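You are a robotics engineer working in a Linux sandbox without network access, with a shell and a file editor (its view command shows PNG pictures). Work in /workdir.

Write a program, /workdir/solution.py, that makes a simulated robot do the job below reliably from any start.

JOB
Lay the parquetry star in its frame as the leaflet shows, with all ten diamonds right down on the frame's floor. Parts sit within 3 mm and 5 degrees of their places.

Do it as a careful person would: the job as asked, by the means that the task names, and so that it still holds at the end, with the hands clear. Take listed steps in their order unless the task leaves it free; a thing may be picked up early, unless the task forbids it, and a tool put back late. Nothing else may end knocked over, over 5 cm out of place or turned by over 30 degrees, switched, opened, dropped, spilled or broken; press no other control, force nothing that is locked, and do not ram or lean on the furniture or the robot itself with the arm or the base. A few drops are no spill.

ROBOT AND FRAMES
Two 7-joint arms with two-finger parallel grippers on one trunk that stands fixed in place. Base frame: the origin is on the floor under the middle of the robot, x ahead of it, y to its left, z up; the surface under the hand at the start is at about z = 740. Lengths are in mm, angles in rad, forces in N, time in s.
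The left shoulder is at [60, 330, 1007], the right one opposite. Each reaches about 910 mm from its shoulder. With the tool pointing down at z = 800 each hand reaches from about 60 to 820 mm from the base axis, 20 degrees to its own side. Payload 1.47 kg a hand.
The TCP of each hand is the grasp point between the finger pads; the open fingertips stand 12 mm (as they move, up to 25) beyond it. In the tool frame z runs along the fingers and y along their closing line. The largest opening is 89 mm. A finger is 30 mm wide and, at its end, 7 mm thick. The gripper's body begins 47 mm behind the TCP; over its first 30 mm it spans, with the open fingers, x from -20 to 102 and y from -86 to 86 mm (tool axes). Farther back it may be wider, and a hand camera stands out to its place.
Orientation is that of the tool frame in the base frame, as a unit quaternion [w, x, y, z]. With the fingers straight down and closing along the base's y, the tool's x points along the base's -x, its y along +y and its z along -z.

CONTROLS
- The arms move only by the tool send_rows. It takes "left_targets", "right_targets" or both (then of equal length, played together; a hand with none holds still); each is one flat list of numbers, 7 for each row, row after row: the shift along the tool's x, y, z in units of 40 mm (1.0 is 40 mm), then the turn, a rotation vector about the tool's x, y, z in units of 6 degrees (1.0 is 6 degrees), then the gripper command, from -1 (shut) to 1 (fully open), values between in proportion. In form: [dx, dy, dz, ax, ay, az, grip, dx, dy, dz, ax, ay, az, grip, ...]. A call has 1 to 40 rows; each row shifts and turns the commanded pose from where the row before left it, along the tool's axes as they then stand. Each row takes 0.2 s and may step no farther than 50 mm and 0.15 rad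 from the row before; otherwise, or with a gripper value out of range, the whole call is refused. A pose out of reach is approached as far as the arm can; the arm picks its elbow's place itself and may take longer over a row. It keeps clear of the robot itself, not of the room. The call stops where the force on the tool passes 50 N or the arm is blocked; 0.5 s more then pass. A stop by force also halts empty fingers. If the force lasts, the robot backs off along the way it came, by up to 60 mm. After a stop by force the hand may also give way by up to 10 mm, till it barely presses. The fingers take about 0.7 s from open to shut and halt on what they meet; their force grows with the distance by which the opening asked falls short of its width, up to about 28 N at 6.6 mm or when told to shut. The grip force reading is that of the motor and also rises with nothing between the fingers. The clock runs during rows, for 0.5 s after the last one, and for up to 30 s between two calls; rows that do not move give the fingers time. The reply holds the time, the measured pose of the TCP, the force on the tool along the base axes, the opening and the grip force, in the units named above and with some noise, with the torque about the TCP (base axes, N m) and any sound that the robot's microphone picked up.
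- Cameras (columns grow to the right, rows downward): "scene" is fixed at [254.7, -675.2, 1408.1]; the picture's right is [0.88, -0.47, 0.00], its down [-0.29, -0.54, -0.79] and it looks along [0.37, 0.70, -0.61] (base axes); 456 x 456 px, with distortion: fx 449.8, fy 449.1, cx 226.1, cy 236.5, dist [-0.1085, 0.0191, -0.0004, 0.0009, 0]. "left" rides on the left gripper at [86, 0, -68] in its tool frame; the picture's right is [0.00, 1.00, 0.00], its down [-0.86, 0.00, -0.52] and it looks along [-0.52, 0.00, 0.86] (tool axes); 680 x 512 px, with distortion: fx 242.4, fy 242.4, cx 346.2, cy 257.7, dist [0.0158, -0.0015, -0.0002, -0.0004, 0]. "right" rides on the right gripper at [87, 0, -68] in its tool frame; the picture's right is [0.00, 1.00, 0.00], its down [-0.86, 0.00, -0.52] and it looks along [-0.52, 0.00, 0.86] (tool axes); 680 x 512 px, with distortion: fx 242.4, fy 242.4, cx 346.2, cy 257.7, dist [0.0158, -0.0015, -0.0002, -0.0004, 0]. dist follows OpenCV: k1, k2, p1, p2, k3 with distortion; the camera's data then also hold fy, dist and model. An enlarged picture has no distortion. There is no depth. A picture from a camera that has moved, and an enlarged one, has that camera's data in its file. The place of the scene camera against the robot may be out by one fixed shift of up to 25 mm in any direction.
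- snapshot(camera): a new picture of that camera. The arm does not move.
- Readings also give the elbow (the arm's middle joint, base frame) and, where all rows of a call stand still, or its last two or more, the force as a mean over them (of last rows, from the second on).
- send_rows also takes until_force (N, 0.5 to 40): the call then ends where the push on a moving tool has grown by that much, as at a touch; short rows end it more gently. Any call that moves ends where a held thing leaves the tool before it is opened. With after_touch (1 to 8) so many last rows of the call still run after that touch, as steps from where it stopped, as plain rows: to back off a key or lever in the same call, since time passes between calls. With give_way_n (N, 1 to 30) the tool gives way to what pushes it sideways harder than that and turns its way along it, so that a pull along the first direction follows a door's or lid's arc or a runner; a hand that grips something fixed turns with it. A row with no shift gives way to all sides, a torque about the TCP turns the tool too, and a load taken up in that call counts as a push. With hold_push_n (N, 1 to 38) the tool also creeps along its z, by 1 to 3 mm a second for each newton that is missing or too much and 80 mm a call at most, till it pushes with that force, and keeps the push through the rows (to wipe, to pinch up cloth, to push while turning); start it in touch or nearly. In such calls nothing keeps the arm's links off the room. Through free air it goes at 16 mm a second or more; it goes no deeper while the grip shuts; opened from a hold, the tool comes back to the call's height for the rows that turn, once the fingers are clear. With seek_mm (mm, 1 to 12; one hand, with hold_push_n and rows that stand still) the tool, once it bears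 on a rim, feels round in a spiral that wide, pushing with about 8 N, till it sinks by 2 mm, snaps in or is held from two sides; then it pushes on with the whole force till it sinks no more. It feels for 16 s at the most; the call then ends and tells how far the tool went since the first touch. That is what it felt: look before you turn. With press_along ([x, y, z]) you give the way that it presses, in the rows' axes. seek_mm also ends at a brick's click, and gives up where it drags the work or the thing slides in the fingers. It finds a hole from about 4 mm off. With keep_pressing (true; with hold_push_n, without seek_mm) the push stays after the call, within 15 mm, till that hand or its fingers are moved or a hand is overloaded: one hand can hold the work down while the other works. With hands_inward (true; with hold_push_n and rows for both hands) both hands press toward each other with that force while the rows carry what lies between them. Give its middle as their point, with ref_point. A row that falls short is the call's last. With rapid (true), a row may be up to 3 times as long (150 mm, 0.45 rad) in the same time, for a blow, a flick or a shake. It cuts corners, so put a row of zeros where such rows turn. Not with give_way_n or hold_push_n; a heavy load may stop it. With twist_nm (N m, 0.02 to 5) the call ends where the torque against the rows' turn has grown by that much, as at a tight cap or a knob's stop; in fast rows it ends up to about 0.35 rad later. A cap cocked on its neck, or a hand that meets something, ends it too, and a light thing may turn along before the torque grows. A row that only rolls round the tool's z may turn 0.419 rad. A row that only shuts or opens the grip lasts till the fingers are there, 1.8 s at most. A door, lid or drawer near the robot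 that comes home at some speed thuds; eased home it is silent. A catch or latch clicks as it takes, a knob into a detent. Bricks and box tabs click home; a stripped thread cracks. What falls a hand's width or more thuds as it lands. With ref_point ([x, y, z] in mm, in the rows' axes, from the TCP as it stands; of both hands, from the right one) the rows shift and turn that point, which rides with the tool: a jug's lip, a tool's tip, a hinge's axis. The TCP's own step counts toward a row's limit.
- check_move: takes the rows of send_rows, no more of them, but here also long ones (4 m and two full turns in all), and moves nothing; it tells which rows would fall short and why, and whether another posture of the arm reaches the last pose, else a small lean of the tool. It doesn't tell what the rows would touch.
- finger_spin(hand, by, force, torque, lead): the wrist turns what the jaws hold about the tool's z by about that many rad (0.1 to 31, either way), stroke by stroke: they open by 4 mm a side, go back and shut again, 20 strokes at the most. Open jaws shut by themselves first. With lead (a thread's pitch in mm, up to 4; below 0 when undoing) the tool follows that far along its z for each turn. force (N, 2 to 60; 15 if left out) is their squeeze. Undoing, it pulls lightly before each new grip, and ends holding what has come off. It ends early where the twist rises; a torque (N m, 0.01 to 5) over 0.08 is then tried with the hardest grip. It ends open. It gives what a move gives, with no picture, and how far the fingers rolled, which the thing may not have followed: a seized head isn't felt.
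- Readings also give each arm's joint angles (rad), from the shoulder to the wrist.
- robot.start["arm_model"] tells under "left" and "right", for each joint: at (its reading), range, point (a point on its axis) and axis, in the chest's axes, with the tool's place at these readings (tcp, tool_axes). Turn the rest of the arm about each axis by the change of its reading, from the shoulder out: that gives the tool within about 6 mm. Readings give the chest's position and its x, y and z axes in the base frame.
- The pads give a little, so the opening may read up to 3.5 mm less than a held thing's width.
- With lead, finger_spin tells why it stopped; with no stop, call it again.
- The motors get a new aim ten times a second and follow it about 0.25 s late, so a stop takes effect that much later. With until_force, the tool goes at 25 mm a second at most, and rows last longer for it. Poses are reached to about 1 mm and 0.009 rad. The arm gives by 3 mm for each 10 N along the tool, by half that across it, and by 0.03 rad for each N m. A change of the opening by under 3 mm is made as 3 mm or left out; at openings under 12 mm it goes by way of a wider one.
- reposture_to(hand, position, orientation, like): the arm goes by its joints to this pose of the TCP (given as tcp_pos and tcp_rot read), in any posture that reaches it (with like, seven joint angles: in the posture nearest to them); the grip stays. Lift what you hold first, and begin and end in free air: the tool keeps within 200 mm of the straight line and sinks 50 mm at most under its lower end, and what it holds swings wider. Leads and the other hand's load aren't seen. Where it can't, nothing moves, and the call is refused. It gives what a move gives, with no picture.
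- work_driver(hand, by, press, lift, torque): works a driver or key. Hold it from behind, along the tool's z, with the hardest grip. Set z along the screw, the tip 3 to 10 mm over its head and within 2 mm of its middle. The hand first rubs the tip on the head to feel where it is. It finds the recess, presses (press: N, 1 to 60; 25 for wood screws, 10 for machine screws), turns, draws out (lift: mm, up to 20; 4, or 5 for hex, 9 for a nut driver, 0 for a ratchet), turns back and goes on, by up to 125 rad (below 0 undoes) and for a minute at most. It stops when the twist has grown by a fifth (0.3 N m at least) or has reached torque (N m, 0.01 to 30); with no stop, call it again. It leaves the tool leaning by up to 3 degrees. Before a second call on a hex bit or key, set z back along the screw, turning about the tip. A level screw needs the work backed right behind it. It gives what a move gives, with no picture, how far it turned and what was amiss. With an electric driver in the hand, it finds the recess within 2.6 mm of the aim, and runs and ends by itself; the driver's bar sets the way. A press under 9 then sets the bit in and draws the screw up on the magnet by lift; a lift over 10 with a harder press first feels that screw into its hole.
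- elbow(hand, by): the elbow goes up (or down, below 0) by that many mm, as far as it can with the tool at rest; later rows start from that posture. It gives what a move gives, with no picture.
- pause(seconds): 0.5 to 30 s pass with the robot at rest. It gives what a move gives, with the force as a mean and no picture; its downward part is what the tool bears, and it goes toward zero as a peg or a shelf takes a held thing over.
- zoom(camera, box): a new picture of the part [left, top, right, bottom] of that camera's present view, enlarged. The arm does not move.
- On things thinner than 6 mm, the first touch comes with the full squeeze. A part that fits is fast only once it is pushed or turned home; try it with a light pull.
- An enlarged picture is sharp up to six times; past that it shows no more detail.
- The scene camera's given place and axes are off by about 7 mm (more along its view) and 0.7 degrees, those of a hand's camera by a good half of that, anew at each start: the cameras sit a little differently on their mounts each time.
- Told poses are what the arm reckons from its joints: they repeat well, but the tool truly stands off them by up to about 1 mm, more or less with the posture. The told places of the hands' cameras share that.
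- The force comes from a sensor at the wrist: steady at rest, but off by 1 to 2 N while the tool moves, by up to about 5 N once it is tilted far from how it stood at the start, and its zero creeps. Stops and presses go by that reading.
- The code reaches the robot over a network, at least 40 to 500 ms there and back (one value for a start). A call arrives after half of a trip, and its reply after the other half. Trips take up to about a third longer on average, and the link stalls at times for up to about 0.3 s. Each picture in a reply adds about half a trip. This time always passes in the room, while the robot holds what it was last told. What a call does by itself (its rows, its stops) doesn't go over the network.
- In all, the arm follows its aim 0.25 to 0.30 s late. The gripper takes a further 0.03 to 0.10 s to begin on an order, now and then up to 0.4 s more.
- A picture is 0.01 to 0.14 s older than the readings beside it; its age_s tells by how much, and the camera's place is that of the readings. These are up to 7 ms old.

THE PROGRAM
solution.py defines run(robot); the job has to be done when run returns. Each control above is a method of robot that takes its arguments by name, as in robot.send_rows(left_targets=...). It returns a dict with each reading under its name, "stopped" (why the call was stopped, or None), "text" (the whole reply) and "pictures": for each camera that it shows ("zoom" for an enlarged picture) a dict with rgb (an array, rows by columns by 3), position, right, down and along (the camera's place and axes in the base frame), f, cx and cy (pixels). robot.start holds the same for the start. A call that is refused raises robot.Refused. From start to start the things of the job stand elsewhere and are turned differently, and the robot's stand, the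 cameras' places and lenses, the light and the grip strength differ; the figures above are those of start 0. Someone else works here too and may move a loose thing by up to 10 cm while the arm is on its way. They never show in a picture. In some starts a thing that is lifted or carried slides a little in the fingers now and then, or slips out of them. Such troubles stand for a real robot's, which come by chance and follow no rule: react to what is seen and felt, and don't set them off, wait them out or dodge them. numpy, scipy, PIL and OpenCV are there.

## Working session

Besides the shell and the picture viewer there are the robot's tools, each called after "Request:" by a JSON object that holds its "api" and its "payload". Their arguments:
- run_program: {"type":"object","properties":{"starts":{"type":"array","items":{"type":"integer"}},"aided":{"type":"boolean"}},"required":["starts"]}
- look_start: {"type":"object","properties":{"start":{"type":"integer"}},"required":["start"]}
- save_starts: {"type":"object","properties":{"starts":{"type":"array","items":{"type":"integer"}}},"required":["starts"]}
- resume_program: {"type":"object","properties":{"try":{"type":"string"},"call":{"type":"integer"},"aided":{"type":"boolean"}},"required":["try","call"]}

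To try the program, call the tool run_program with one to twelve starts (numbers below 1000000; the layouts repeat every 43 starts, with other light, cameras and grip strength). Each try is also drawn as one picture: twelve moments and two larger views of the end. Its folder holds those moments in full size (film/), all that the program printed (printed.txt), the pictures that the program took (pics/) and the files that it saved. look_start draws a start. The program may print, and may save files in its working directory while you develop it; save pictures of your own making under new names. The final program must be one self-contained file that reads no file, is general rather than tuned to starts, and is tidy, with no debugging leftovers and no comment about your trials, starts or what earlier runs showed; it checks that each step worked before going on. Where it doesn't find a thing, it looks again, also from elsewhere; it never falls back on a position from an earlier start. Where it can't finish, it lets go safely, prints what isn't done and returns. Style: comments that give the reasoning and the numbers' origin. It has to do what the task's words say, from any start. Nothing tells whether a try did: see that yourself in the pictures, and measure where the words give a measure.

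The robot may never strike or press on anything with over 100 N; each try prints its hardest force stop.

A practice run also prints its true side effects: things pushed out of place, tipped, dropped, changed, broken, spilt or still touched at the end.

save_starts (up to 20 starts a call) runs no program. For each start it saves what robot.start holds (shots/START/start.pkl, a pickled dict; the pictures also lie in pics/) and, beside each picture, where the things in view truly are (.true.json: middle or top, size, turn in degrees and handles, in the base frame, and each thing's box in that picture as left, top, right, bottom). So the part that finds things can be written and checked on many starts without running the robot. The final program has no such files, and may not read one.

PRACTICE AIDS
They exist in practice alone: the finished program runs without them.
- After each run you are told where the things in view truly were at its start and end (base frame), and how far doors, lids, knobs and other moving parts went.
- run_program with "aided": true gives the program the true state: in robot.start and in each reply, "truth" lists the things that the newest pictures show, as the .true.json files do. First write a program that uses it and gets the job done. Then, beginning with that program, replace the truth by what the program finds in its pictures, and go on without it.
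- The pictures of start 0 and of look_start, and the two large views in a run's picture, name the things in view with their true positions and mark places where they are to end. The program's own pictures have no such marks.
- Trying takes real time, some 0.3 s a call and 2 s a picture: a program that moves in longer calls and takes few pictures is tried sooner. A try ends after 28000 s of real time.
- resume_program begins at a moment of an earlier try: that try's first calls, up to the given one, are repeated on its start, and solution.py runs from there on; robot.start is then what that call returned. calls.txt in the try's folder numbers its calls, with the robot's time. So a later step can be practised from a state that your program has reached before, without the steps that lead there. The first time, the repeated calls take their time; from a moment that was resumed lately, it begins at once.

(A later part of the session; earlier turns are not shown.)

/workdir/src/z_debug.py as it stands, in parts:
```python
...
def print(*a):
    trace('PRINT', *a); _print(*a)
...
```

View /workdir/runs/056_start93547/film.png

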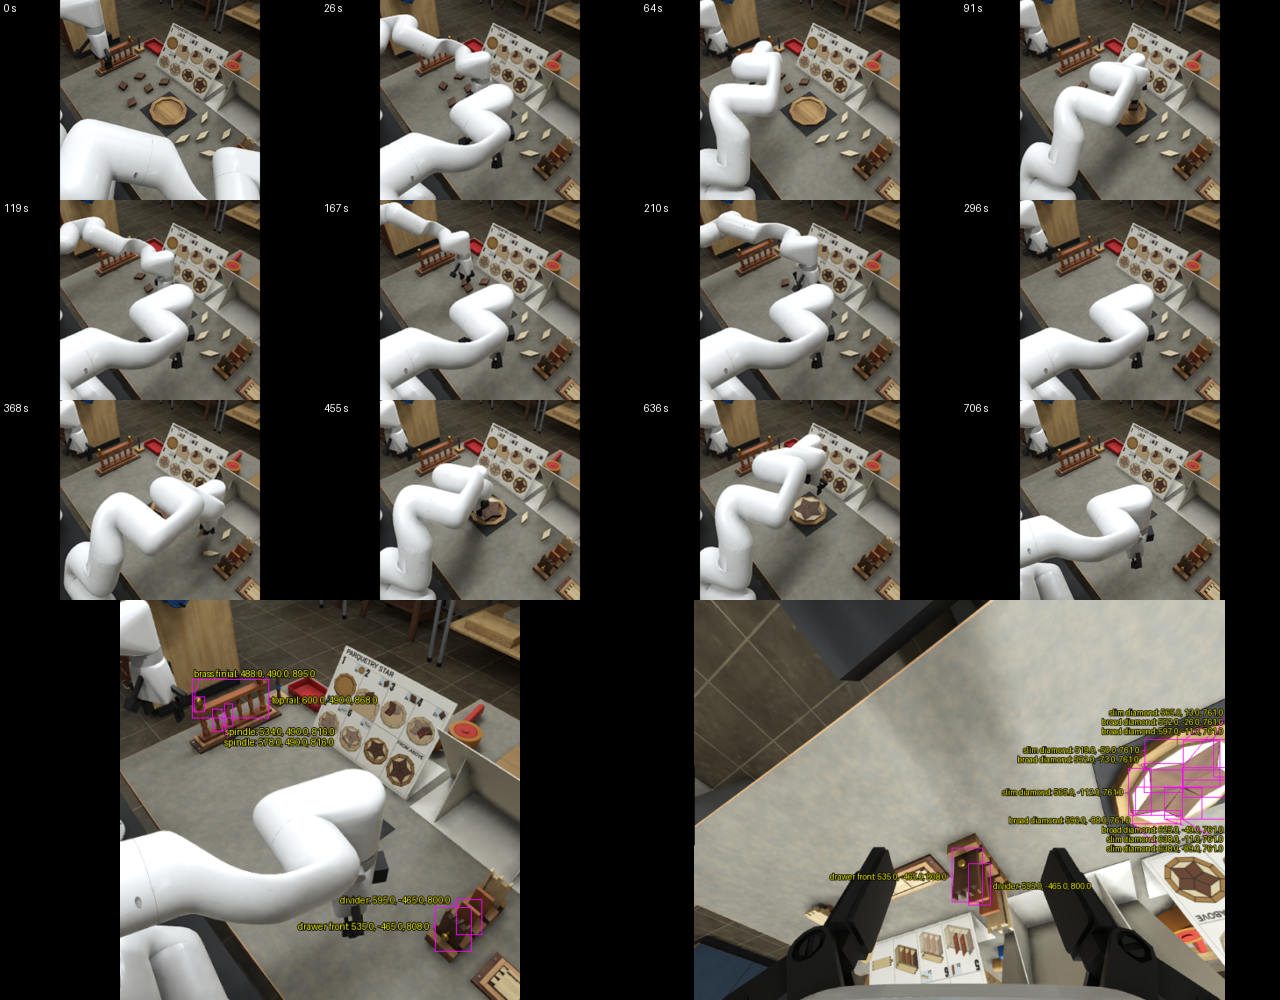

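Request:
{"api": "run_program", "payload": {"starts": [65562,69354,13427,82959,31556,34475,54179,28538,12677,21313]}}

```text
start 65562: the program ran to its end; ended at 538 s after 297 calls; force stops 0; side effects: none; picture: runs/057_start65562/film.png
truly, at the start (base frame, mm): broad diamond middle [512.0, 275.0, 750.0], turned -80.0 degrees; broad diamond middle [433.0, 388.0, 750.0], turned -102.0 degrees; broad diamond middle [611.0, 375.0, 750.0], turned -61.0 degrees; broad diamond middle [700.0, 275.0, 750.0], turned -104.0 degrees; broad diamond middle [721.0, 421.0, 750.0], turned -79.0 degrees; slim diamond middle [498.0, -106.0, 750.0], turned -75.0 degrees; slim diamond middle [505.0, -182.0, 750.0], turned -95.0 degrees; slim diamond middle [611.0, -104.0, 750.0], turned -15.0 degrees; slim diamond middle [717.0, -104.0, 750.0], turned -104.0 degrees; slim diamond middle [703.0, -188.0, 750.0], turned -70.0 degrees; drawer front middle [535.0, -315.0, 808.0], turned 0.0 degrees; divider middle [595.0, -315.0, 800.0], turned 0.0 degrees; ten-sided frame middle [585.0, 100.0, 752.0], turned -90.0 degrees; divider middle [645.0, -315.0, 800.0], turned 0.0 degrees; slotted block middle [620.0, -315.0, 755.0], turned 0.0 degrees; drawer back middle [695.0, -315.0, 808.0], turned 0.0 degrees
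truly, at the end (base frame, mm): broad diamond middle [626.0, 100.0, 761.0], turned -90.0 degrees; broad diamond middle [553.0, 124.0, 761.0], turned -126.0 degrees; broad diamond middle [552.0, 77.0, 761.0], turned -54.0 degrees; broad diamond middle [598.0, 138.0, 761.0], turned -18.0 degrees; broad diamond middle [597.0, 62.0, 761.0], turned 18.0 degrees; slim diamond middle [565.0, 162.0, 761.0], turned -72.0 degrees; slim diamond middle [520.0, 101.0, 761.0], turned 0.0 degrees; slim diamond middle [638.0, 139.0, 761.0], turned 36.0 degrees; slim diamond middle [565.0, 38.0, 761.0], turned -108.0 degrees; slim diamond middle [637.0, 61.0, 761.0], turned 144.0 degrees; drawer front middle [535.0, -315.0, 808.0], turned 0.0 degrees; divider middle [595.0, -315.0, 800.0], turned 0.0 degrees; brass finial middle [488.0, 640.0, 895.0], turned -180.0 degrees; divider middle [645.0, -315.0, 800.0], turned 0.0 degrees; slotted block middle [620.0, -315.0, 755.0], turned 0.0 degrees; lower drawer side middle [570.0, -530.0, 755.0], turned -90.0 degrees
Trying again: the diamond slipped out of the fingers
The star is laid.

start 69354: the program ran to its end; ended at 544 s after 314 calls; force stops 0; side effects: none; picture: runs/057_start69354/film.png
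truly, at the start (base frame, mm): broad diamond middle [446.0, 219.0, 750.0], turned -48.0 degrees; broad diamond middle [523.0, 342.0, 750.0], turned -89.0 degrees; broad diamond middle [613.0, 244.0, 750.0], turned 6.0 degrees; broad diamond middle [705.0, 242.0, 750.0], turned -82.0 degrees; broad diamond middle [719.0, 360.0, 750.0], turned -95.0 degrees; slim diamond middle [554.0, -126.0, 750.0], turned -86.0 degrees; slim diamond middle [520.0, -252.0, 750.0], turned -115.0 degrees; slim diamond middle [601.0, -183.0, 750.0], turned -85.0 degrees; slim diamond middle [718.0, -154.0, 750.0], turned -94.0 degrees; slim diamond middle [675.0, -266.0, 750.0], turned -67.0 degrees; drawer front middle [535.0, -365.0, 808.0], turned 0.0 degrees; divider middle [595.0, -365.0, 800.0], turned 0.0 degrees; divider middle [645.0, -365.0, 800.0], turned 0.0 degrees; ten-sided frame middle [585.0, 50.0, 752.0], turned -90.0 degrees; slotted block middle [620.0, -365.0, 755.0], turned 0.0 degrees; drawer back middle [695.0, -365.0, 808.0], turned 0.0 degrees
truly, at the end (base frame, mm): broad diamond middle [625.0, 50.0, 761.0], turned -90.0 degrees; broad diamond middle [553.0, 74.0, 761.0], turned -126.0 degrees; broad diamond middle [598.0, 88.0, 761.0], turned -18.0 degrees; broad diamond middle [553.0, 27.0, 761.0], turned -54.0 degrees; broad diamond middle [597.0, 12.0, 761.0], turned 18.0 degrees; slim diamond middle [639.0, 88.0, 761.0], turned -144.0 degrees; slim diamond middle [520.0, 50.0, 761.0], turned 180.0 degrees; slim diamond middle [566.0, 112.0, 761.0], turned -72.0 degrees; slim diamond middle [564.0, -12.0, 761.0], turned -109.0 degrees; slim diamond middle [638.0, 11.0, 761.0], turned -36.0 degrees; drawer front middle [535.0, -365.0, 808.0],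 turned 0.0 degrees; brass finial middle [488.0, 590.0, 895.0], turned -180.0 degrees; divider middle [595.0, -365.0, 800.0], turned 0.0 degrees; spindle middle [534.0, 590.0, 816.0], turned -180.0 degrees; divider middle [645.0, -365.0, 800.0], turned 0.0 degrees; slotted block middle [620.0, -365.0, 755.0], turned 0.0 degrees
Trying again: the fingers did not close on the sides of the diamond
The star is laid.

start 13427: the program ran to its end; ended at 565 s after 334 calls; force stops 0; side effects: none; picture: runs/057_start13427/film.png
truly, at the start (base frame, mm): broad diamond middle [527.0, 184.0, 750.0], turned -93.0 degrees; broad diamond middle [496.0, 271.0, 750.0], turned -109.0 degrees; broad diamond middle [662.0, 204.0, 750.0], turned -91.0 degrees; broad diamond middle [779.0, 180.0, 750.0], turned -103.0 degrees; broad diamond middle [658.0, 322.0, 750.0], turned -92.0 degrees; slim diamond middle [530.0, -186.0, 750.0], turned -83.0 degrees; slim diamond middle [654.0, -315.0, 750.0], turned -110.0 degrees; slim diamond middle [642.0, -249.0, 750.0], turned -87.0 degrees; slim diamond middle [656.0, -187.0, 750.0], turned -107.0 degrees; slim diamond middle [767.0, -287.0, 750.0], turned -86.0 degrees; brass finial middle [538.0, 540.0, 895.0], turned -180.0 degrees; top rail middle [650.0, 540.0, 868.0], turned 180.0 degrees; spindle middle [584.0, 540.0, 816.0], turned -180.0 degrees; spindle middle [628.0, 540.0, 816.0], turned 180.0 degrees; lower drawer side middle [620.0, -630.0, 755.0], turned -90.0 degrees; spindle middle [672.0, 540.0, 816.0], turned 180.0 degrees
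truly, at the end (base frame, mm): broad diamond middle [675.0, 1.0, 761.0], turned -89.0 degrees; broad diamond middle [602.0, 24.0, 761.0], turned -126.0 degrees; broad diamond middle [647.0, 38.0, 761.0], turned -18.0 degrees; broad diamond middle [647.0, -38.0, 761.0], turned 18.0 degrees; broad diamond middle [602.0, -23.0, 761.0], turned -54.0 degrees; slim diamond middle [688.0, 39.0, 761.0], turned -143.0 degrees; slim diamond middle [689.0, -37.0, 761.0], turned 144.0 degrees; slim diamond middle [616.0, 63.0, 761.0], turned -72.0 degrees; slim diamond middle [570.0, -1.0, 761.0], turned 0.0 degrees; slim diamond middle [615.0, -62.0, 761.0], turned -108.0 degrees; brass finial middle [538.0, 540.0, 895.0], turned -180.0 degrees; drawer front middle [585.0, -415.0, 808.0], turned 0.0 degrees; spindle middle [584.0, 540.0, 816.0], turned -180.0 degrees; divider middle [645.0, -415.0, 800.0], turned 0.0 degrees; top rail middle [650.0, 540.0, 868.0], turned 180.0 degrees; spindle middle [628.0, 540.0, 816.0], turned 180.0 degrees
The star is laid.

start 82959: the program ran to its end; ended at 552 s after 303 calls; force stops 0; side effects: none; picture: runs/057_start82959/film.png
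truly, at the start (base frame, mm): broad diamond middle [454.0, 161.0, 750.0], turned -50.0 degrees; broad diamond middle [548.0, 313.0, 750.0], turned -82.0 degrees; broad diamond middle [623.0, 202.0, 750.0], turned -85.0 degrees; broad diamond middle [720.0, 180.0, 750.0], turned -99.0 degrees; broad diamond middle [670.0, 303.0, 750.0], turned -88.0 degrees; slim diamond middle [441.0, -157.0, 750.0], turned -120.0 degrees; slim diamond middle [439.0, -272.0, 750.0], turned -146.0 degrees; slim diamond middle [572.0, -190.0, 750.0], turned -115.0 degrees; slim diamond middle [688.0, -194.0, 750.0], turned -120.0 degrees; slim diamond middle [714.0, -322.0, 750.0], turned -96.0 degrees; drawer front middle [535.0, -415.0, 808.0], turned 0.0 degrees; divider middle [595.0, -415.0, 800.0], turned 0.0 degrees; ten-sided frame middle [585.0, 0.0, 752.0], turned -90.0 degrees; brass finial middle [488.0, 540.0, 895.0], turned -180.0 degrees; divider middle [645.0, -415.0, 800.0], turned 0.0 degrees; slotted block middle [620.0, -415.0, 755.0], turned 0.0 degrees
truly, at the end (base frame, mm): broad diamond middle [626.0, 1.0, 761.0], turned -90.0 degrees; broad diamond middle [597.0, 39.0, 761.0], turned -18.0 degrees; broad diamond middle [552.0, -23.0, 761.0], turned -55.0 degrees; broad diamond middle [597.0, -38.0, 761.0], turned 17.0 degrees; broad diamond middle [553.0, 24.0, 761.0], turned -126.0 degrees; slim diamond middle [639.0, 39.0, 761.0], turned -144.0 degrees; slim diamond middle [565.0, 62.0, 761.0], turned -72.0 degrees; slim diamond middle [565.0, -62.0, 761.0], turned -109.0 degrees; slim diamond middle [520.0, 0.0, 761.0], turned 179.0 degrees; slim diamond middle [637.0, -38.0, 761.0], turned 145.0 degrees; brass finial middle [488.0, 540.0, 895.0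], turned -180.0 degrees; drawer front middle [535.0, -415.0, 808.0], turned 0.0 degrees; spindle middle [534.0, 540.0, 816.0], turned -180.0 degrees; divider middle [595.0, -415.0, 800.0], turned 0.0 degrees; top rail middle [600.0, 540.0, 868.0], turned 180.0 degrees; spindle middle [578.0, 540.0, 816.0], turned 180.0 degrees
Trying again: the diamond slipped out of the fingers
The star is laid.

start 31556: the program ran to its end; ended at 568 s after 308 calls; force stops 0; side effects: none; picture: runs/057_start31556/film.png
truly, at the start (base frame, mm): broad diamond middle [514.0, 181.0, 750.0], turned -84.0 degrees; broad diamond middle [446.0, 262.0, 750.0], turned -86.0 degrees; broad diamond middle [603.0, 265.0, 750.0], turned -91.0 degrees; broad diamond middle [676.0, 188.0, 750.0], turned -87.0 degrees; broad diamond middle [715.0, 331.0, 750.0], turned -97.0 degrees; slim diamond middle [477.0, -181.0, 750.0], turned -62.0 degrees; slim diamond middle [579.0, -306.0, 750.0], turned -83.0 degrees; slim diamond middle [608.0, -191.0, 750.0], turned -72.0 degrees; slim diamond middle [720.0, -180.0, 750.0], turned -99.0 degrees; slim diamond middle [708.0, -284.0, 750.0], turned -58.0 degrees; drawer front middle [535.0, -415.0, 808.0], turned 0.0 degrees; ten-sided frame middle [585.0, 0.0, 752.0], turned -90.0 degrees; brass finial middle [488.0, 540.0, 895.0], turned -180.0 degrees; divider middle [595.0, -415.0, 800.0], turned 0.0 degrees; divider middle [645.0, -415.0, 800.0], turned 0.0 degrees; top rail middle [600.0, 540.0, 868.0], turned 180.0 degrees
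truly, at the end (base frame, mm): broad diamond middle [626.0, 0.0, 761.0], turned -90.0 degrees; broad diamond middle [598.0, 38.0, 761.0], turned -18.0 degrees; broad diamond middle [553.0, -23.0, 761.0], turned -54.0 degrees; broad diamond middle [553.0, 24.0, 761.0], turned -126.0 degrees; broad diamond middle [598.0, -39.0, 761.0], turned 18.0 degrees; slim diamond middle [638.0, 38.0, 761.0], turned 36.0 degrees; slim diamond middle [565.0, -62.0, 761.0], turned -108.0 degrees; slim diamond middle [566.0, 63.0, 761.0], turned -72.0 degrees; slim diamond middle [521.0, 0.0, 761.0], turned -180.0 degrees; slim diamond middle [638.0, -38.0, 761.0], turned -36.0 degrees; brass finial middle [488.0, 540.0, 895.0], turned -180.0 degrees; drawer front middle [535.0, -415.0, 808.0], turned 0.0 degrees; spindle middle [534.0, 540.0, 816.0], turned -180.0 degrees; divider middle [595.0, -415.0, 800.0], turned 0.0 degrees; top rail middle [600.0, 540.0, 868.0], turned 180.0 degrees; spindle middle [578.0, 540.0, 816.0], turned 180.0 degrees
The star is laid.

start 34475: the program ran to its end; ended at 669 s after 333 calls; force stops 0; side effects: none; picture: runs/057_start34475/film.png
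truly, at the start (base frame, mm): broad diamond middle [422.0, 159.0, 750.0], turned -91.0 degrees; broad diamond middle [512.0, 319.0, 750.0], turned -64.0 degrees; broad diamond middle [605.0, 179.0, 750.0], turned -87.0 degrees; broad diamond middle [720.0, 165.0, 750.0], turned -103.0 degrees; broad diamond middle [709.0, 305.0, 750.0], turned -180.0 degrees; slim diamond middle [500.0, -212.0, 750.0], turned -94.0 degrees; slim diamond middle [606.0, -327.0, 750.0], turned -93.0 degrees; slim diamond middle [615.0, -169.0, 750.0], turned -90.0 degrees; slim diamond middle [721.0, -173.0, 750.0], turned -99.0 degrees; slim diamond middle [695.0, -258.0, 750.0], turned -66.0 degrees; drawer front middle [535.0, -415.0, 808.0], turned 0.0 degrees; divider middle [595.0, -415.0, 800.0], turned 0.0 degrees; divider middle [645.0, -415.0, 800.0], turned 0.0 degrees; drawer back middle [695.0, -415.0, 808.0], turned 0.0 degrees; ten-sided frame middle [585.0, 0.0, 752.0], turned -90.0 degrees; slotted block middle [620.0, -415.0, 755.0], turned 0.0 degrees
truly, at the end (base frame, mm): broad diamond middle [553.0, 24.0, 761.0], turned -126.0 degrees; broad diamond middle [598.0, 38.0, 761.0], turned -18.0 degrees; broad diamond middle [626.0, 0.0, 761.0], turned -90.0 degrees; broad diamond middle [553.0, -23.0, 761.0], turned -54.0 degrees; broad diamond middle [597.0, -38.0, 761.0], turned -162.0 degrees; slim diamond middle [639.0, 39.0, 761.0], turned -144.0 degrees; slim diamond middle [638.0, -39.0, 761.0], turned -36.0 degrees; slim diamond middle [566.0, 63.0, 761.0], turned -72.0 degrees; slim diamond middle [520.0, 0.0, 761.0], turned 179.0 degrees; slim diamond middle [565.0, -62.0, 761.0], turned 72.0 degrees; brass finial middle [488.0, 540.0, 895.0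], turned -180.0 degrees; drawer front middle [535.0, -415.0, 808.0], turned 0.0 degrees; spindle middle [534.0, 540.0, 816.0], turned -180.0 degrees; divider middle [595.0, -415.0, 800.0], turned 0.0 degrees; top rail middle [600.0, 540.0, 868.0], turned 180.0 degrees; spindle middle [578.0, 540.0, 816.0], turned 180.0 degrees
The star is laid.

start 54179: the program ran to its end; ended at 624 s after 338 calls; force stops 0; side effects: none; picture: runs/057_start54179/film.png
truly, at the start (base frame, mm): broad diamond middle [549.0, 137.0, 750.0], turned -100.0 degrees; broad diamond middle [624.0, 265.0, 750.0], turned -112.0 degrees; broad diamond middle [675.0, 178.0, 750.0], turned -86.0 degrees; broad diamond middle [771.0, 132.0, 750.0], turned -97.0 degrees; broad diamond middle [745.0, 263.0, 750.0], turned -68.0 degrees; slim diamond middle [567.0, -233.0, 750.0], turned -98.0 degrees; slim diamond middle [635.0, -327.0, 750.0], turned -85.0 degrees; slim diamond middle [685.0, -275.0, 750.0], turned -90.0 degrees; slim diamond middle [766.0, -220.0, 750.0], turned -109.0 degrees; slim diamond middle [672.0, -390.0, 750.0], turned -87.0 degrees; brass finial middle [538.0, 490.0, 895.0], turned -180.0 degrees; spindle middle [584.0, 490.0, 816.0], turned -180.0 degrees; ten-sided frame middle [635.0, -50.0, 752.0], turned -90.0 degrees; drawer front middle [585.0, -465.0, 808.0], turned 0.0 degrees; top rail middle [650.0, 490.0, 868.0], turned 180.0 degrees; spindle middle [628.0, 490.0, 816.0], turned 180.0 degrees
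truly, at the end (base frame, mm): broad diamond middle [676.0, -50.0, 761.0], turned -90.0 degrees; broad diamond middle [603.0, -26.0, 761.0], turned -126.0 degrees; broad diamond middle [648.0, -11.0, 761.0], turned -18.0 degrees; broad diamond middle [648.0, -89.0, 761.0], turned -162.0 degrees; broad diamond middle [603.0, -73.0, 761.0], turned -54.0 degrees; slim diamond middle [689.0, -12.0, 761.0], turned -144.0 degrees; slim diamond middle [570.0, -50.0, 761.0], turned 0.0 degrees; slim diamond middle [616.0, 13.0, 761.0], turned -72.0 degrees; slim diamond middle [615.0, -112.0, 761.0], turned -108.0 degrees; slim diamond middle [688.0, -88.0, 761.0], turned -36.0 degrees; brass finial middle [538.0, 490.0, 895.0], turned -180.0 degrees; spindle middle [584.0, 490.0, 816.0], turned -180.0 degrees; drawer front middle [585.0, -465.0, 808.0], turned 0.0 degrees; top rail middle [650.0, 490.0, 868.0], turned 180.0 degrees; spindle middle [628.0, 490.0, 816.0], turned 180.0 degrees; divider middle [645.0, -465.0, 800.0], turned 0.0 degrees
The star is laid.

start 28538: the program ran to its end; ended at 520 s after 299 calls; force stops 0; side effects: none; picture: runs/057_start28538/film.png
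truly, at the start (base frame, mm): broad diamond middle [517.0, 221.0, 750.0], turned -81.0 degrees; broad diamond middle [517.0, 371.0, 750.0], turned -73.0 degrees; broad diamond middle [625.0, 234.0, 750.0], turned -90.0 degrees; broad diamond middle [720.0, 230.0, 750.0], turned -99.0 degrees; broad diamond middle [654.0, 386.0, 750.0], turned -56.0 degrees; slim diamond middle [502.0, -134.0, 750.0], turned -61.0 degrees; slim diamond middle [429.0, -214.0, 750.0], turned -82.0 degrees; slim diamond middle [615.0, -147.0, 750.0], turned -100.0 degrees; slim diamond middle [720.0, -130.0, 750.0], turned -99.0 degrees; slim diamond middle [694.0, -249.0, 750.0], turned -51.0 degrees; ten-sided frame middle [585.0, 50.0, 752.0], turned -90.0 degrees; drawer front middle [535.0, -365.0, 808.0], turned 0.0 degrees; brass finial middle [488.0, 590.0, 895.0], turned -180.0 degrees; divider middle [595.0, -365.0, 800.0], turned 0.0 degrees
truly, at the end (base frame, mm): broad diamond middle [553.0, 74.0, 761.0], turned -126.0 degrees; broad diamond middle [552.0, 26.0, 761.0], turned -54.0 degrees; broad diamond middle [625.0, 50.0, 761.0], turned -90.0 degrees; broad diamond middle [597.0, 11.0, 761.0], turned 18.0 degrees; broad diamond middle [597.0, 88.0, 761.0], turned -18.0 degrees; slim diamond middle [638.0, 88.0, 761.0], turned -144.0 degrees; slim diamond middle [565.0, 112.0, 761.0], turned -72.0 degrees; slim diamond middle [520.0, 50.0, 761.0], turned -1.0 degrees; slim diamond middle [565.0, -12.0, 761.0], turned -108.0 degrees; slim diamond middle [638.0, 12.0, 761.0], turned -36.0 degrees; drawer front middle [535.0, -365.0, 808.0], turned 0.0 degrees; brass finial middle [488.0, 590.0, 895.0], turned -180.0 degrees; divider middle [595.0, -365.0, 800.0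], turned 0.0 degrees; spindle middle [534.0, 590.0, 816.0], turned -180.0 degrees; divider middle [645.0, -365.0, 800.0], turned 0.0 degrees; slotted block middle [620.0, -365.0, 755.0], turned 0.0 degrees
The star is laid.

start 12677: the program ran to its end; ended at 562 s after 332 calls; force stops 0; side effects: none; picture: runs/057_start12677/film.png
truly, at the start (base frame, mm): broad diamond middle [474.0, 219.0, 750.0], turned -160.0 degrees; broad diamond middle [496.0, 347.0, 750.0], turned -58.0 degrees; broad diamond middle [610.0, 328.0, 750.0], turned -112.0 degrees; broad diamond middle [677.0, 225.0, 750.0], turned -110.0 degrees; broad diamond middle [716.0, 319.0, 750.0], turned -89.0 degrees; slim diamond middle [492.0, -116.0, 750.0], turned -77.0 degrees; slim diamond middle [514.0, -227.0, 750.0], turned -82.0 degrees; slim diamond middle [625.0, -178.0, 750.0], turned -86.0 degrees; slim diamond middle [670.0, -124.0, 750.0], turned -94.0 degrees; slim diamond middle [664.0, -239.0, 750.0], turned -64.0 degrees; lower drawer side middle [570.0, -580.0, 755.0], turned -90.0 degrees; drawer front middle [535.0, -365.0, 808.0], turned 0.0 degrees; divider middle [595.0, -365.0, 800.0], turned 0.0 degrees; divider middle [645.0, -365.0, 800.0], turned 0.0 degrees; slotted block middle [620.0, -365.0, 755.0], turned 0.0 degrees; drawer back middle [695.0, -365.0, 808.0], turned 0.0 degrees
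truly, at the end (base frame, mm): broad diamond middle [627.0, 50.0, 761.0], turned -90.0 degrees; broad diamond middle [599.0, 88.0, 761.0], turned -18.0 degrees; broad diamond middle [554.0, 74.0, 761.0], turned -127.0 degrees; broad diamond middle [553.0, 27.0, 761.0], turned -55.0 degrees; broad diamond middle [598.0, 11.0, 761.0], turned 18.0 degrees; slim diamond middle [639.0, 88.0, 761.0], turned -144.0 degrees; slim diamond middle [521.0, 50.0, 761.0], turned -1.0 degrees; slim diamond middle [566.0, 112.0, 761.0], turned -72.0 degrees; slim diamond middle [565.0, -12.0, 761.0], turned -109.0 degrees; slim diamond middle [639.0, 11.0, 761.0], turned -36.0 degrees; drawer front middle [535.0, -365.0, 808.0], turned 0.0 degrees; brass finial middle [488.0, 590.0, 895.0], turned -180.0 degrees; divider middle [595.0, -365.0, 800.0], turned 0.0 degrees; spindle middle [534.0, 590.0, 816.0], turned -180.0 degrees; divider middle [645.0, -365.0, 800.0], turned 0.0 degrees; slotted block middle [620.0, -365.0, 755.0], turned 0.0 degrees
Trying again: the fingers did not close on the sides of the diamond
The star is laid.

start 21313: the program ran to its end; ended at 722 s after 347 calls; force stops 0; side effects: none; picture: runs/057_start21313/film.png
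truly, at the start (base frame, mm): broad diamond middle [506.0, 168.0, 750.0], turned -58.0 degrees; broad diamond middle [493.0, 294.0, 750.0], turned -129.0 degrees; broad diamond middle [657.0, 264.0, 750.0], turned -86.0 degrees; broad diamond middle [687.0, 184.0, 750.0], turned -94.0 degrees; broad diamond middle [770.0, 296.0, 750.0], turned -87.0 degrees; slim diamond middle [508.0, -184.0, 750.0], turned -106.0 degrees; slim diamond middle [531.0, -258.0, 750.0], turned -95.0 degrees; slim diamond middle [663.0, -263.0, 750.0], turned -82.0 degrees; slim diamond middle [763.0, -179.0, 750.0], turned -110.0 degrees; slim diamond middle [747.0, -324.0, 750.0], turned -82.0 degrees; lower drawer side middle [620.0, -630.0, 755.0], turned -90.0 degrees; drawer front middle [585.0, -415.0, 808.0], turned 0.0 degrees; divider middle [645.0, -415.0, 800.0], turned 0.0 degrees; ten-sided frame middle [635.0, 0.0, 752.0], turned -90.0 degrees; brass finial middle [538.0, 540.0, 895.0], turned -180.0 degrees; divider middle [695.0, -415.0, 800.0], turned 0.0 degrees
truly, at the end (base frame, mm): broad diamond middle [676.0, 0.0, 761.0], turned -90.0 degrees; broad diamond middle [603.0, -23.0, 761.0], turned 125.0 degrees; broad diamond middle [648.0, 38.0, 761.0], turned -18.0 degrees; broad diamond middle [602.0, 24.0, 761.0], turned -126.0 degrees; broad diamond middle [648.0, -38.0, 761.0], turned 18.0 degrees; slim diamond middle [688.0, 39.0, 761.0], turned -144.0 degrees; slim diamond middle [570.0, 0.0, 761.0], turned 0.0 degrees; slim diamond middle [615.0, 63.0, 761.0], turned -72.0 degrees; slim diamond middle [615.0, -61.0, 761.0], turned 72.0 degrees; slim diamond middle [688.0, -38.0, 761.0], turned 144.0 degrees; brass finial middle [538.0, 540.0,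 895.0], turned -180.0 degrees; drawer front middle [585.0, -415.0, 808.0], turned 0.0 degrees; spindle middle [584.0, 540.0, 816.0], turned -180.0 degrees; divider middle [645.0, -415.0, 800.0], turned 0.0 degrees; top rail middle [650.0, 540.0, 868.0], turned 180.0 degrees; spindle middle [628.0, 540.0, 816.0], turned 180.0 degrees
Trying again: the fingers did not close on the sides of the diamond
Trying again: the diamond slipped out of the fingers
The star is laid.
```

```bash
cd /workdir && md5sum solution.py final_candidate.py && ls -d runs/05[4-7]_* | wc -l && cat runs/05[4-7]_*/printed.txt | sort | uniq -c | sort -rn
echo; echo "tries with a slip:"; grep -l "slipped out" runs/05[4-7]_*/printed.txt | wc -l
python - <<'E'
import numpy as np
# end truth of the last ten tries, as reported by run_program: frame centre, broads, slims (x, y, turn)
T={65562:((585,100),[(626,100,-90),(553,124,-126),(552,77,-54),(598,138,-18),(597,62,18)],[(565,162,-72),(520,101,0),(638,139,36),(565,38,-108),(637,61,144)]),
69354:((585,50),[(625,50,-90),(553,74,-126),(598,88,-18),(553,27,-54),(597,12,18)],[(639,88,-144),(520,50,180),(566,112,-72),(564,-12,-109),(638,11,-36)]),
13427:((635,0),[(675,1,-89),(602,24,-126),(647,38,-18),(647,-38,18),(602,-23,-54)],[(688,39,-143),(689,-37,144),(616,63,-72),(570,-1,0),(615,-62,-108)]),
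82959:((585,0),[(626,1,-90),(597,39,-18),(552,-23,-55),(597,-38,17),(553,24,-126)],[(639,39,-144),(565,62,-72),(565,-62,-109),(520,0,179),(637,-38,145)]),
31556:((585,0),[(626,0,-90),(598,38,-18),(553,-23,-54),(553,24,-126),(598,-39,18)],[(638,38,36),(565,-62,-108),(566,63,-72),(521,0,-180),(638,-38,-36)]),
34475:((585,0),[(553,24,-126),(598,38,-18),(626,0,-90),(553,-23,-54),(597,-38,-162)],[(639,39,-144),(638,-39,-36),(566,63,-72),(520,0,179),(565,-62,72)]),
54179:((635,-50),[(676,-50,-90),(603,-26,-126),(648,-11,-18),(648,-89,-162),(603,-73,-54)],[(689,-12,-144),(570,-50,0),(616,13,-72),(615,-112,-108),(688,-88,-36)]),
28538:((585,50),[(553,74,-126),(552,26,-54),(625,50,-90),(597,11,18),(597,88,-18)],[(638,88,-144),(565,112,-72),(520,50,-1),(565,-12,-108),(638,12,-36)]),
12677:((585,50),[(627,50,-90),(599,88,-18),(554,74,-127),(553,27,-55),(598,11,18)],[(639,88,-144),(521,50,-1),(566,112,-72),(565,-12,-109),(639,11,-36)]),
21313:((635,0),[(676,0,-90),(603,-23,125),(648,38,-18),(602,24,-126),(648,-38,18)],[(688,39,-144),(570,0,0),(615,63,-72),(615,-61,72),(688,-38,144)])}
for s,(c,B,S) in T.items():
    e=[];a=[]
    for L,r,o,t in((B,40.45,0,90),(S,65.45,36,0)):
        used=set()
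        for x,y,w in L:
            k=min(range(5),key=lambda k:np.hypot(x-c[0]-r*np.cos(np.radians(o+72*k)),y-c[1]-r*np.sin(np.radians(o+72*k))))
            used.add(k)
            e.append(np.hypot(x-c[0]-r*np.cos(np.radians(o+72*k)),y-c[1]-r*np.sin(np.radians(o+72*k))))
            a.append(abs((w-(o+72*k+t)+90)%180-90))
        assert len(used)==5
    print(s,"worst mm %.1f"%max(e),"worst deg",max(a))
E
ls runs/057_start21313/pics | grep png | tail -5
```

```text
6b3aac2a6ec491b751a69f0ab40b5294  solution.py
6b3aac2a6ec491b751a69f0ab40b5294  final_candidate.py
43
     43 The star is laid.
     20 Trying again: the diamond slipped out of the fingers
     13 Trying again: the fingers did not close on the sides of the diamond
      1 Trying again: the slim diamond is not down on the floor of the frame
      1 Trying again: the right arm did not get where it was sent (out of reach)
      1 Trying again: the fingers met something on their way down
      1 Trying again: the diamond has slid in the fingers
      1 Trying again: the diamond does not go into its place
      1 Trying again: no slim diamond can be taken

tries with a slip:
13
65562 worst mm 1.1 worst deg 0
69354 worst mm 1.2 worst deg 1
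13427 worst mm 1.8 worst deg 1
82959 worst mm 1.2 worst deg 1
31556 worst mm 1.5 worst deg 0
34475 worst mm 1.4 worst deg 1
54179 worst mm 1.4 worst deg 0
28538 worst mm 0.8 worst deg 1
12677 worst mm 1.7 worst deg 1
21313 worst mm 1.3 worst deg 1
362_zoom.png
370_zoom.png
373_zoom.png
380_zoom.png
394_zoom.png
```

```bash
cd /workdir && f=$(ls runs/057_start21313/pics/*.png | tail -1) && cp $f /tmp/last.png && echo $f && grep -nE "open\(|pickle|np\.load|imread|imwrite|truth" solution.py | head
```

```text
runs/057_start21313/pics/394_zoom.png
```

View /tmp/last.png

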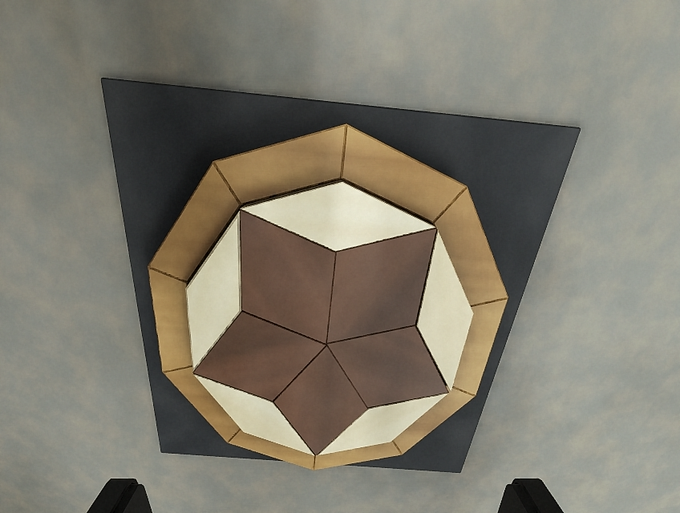

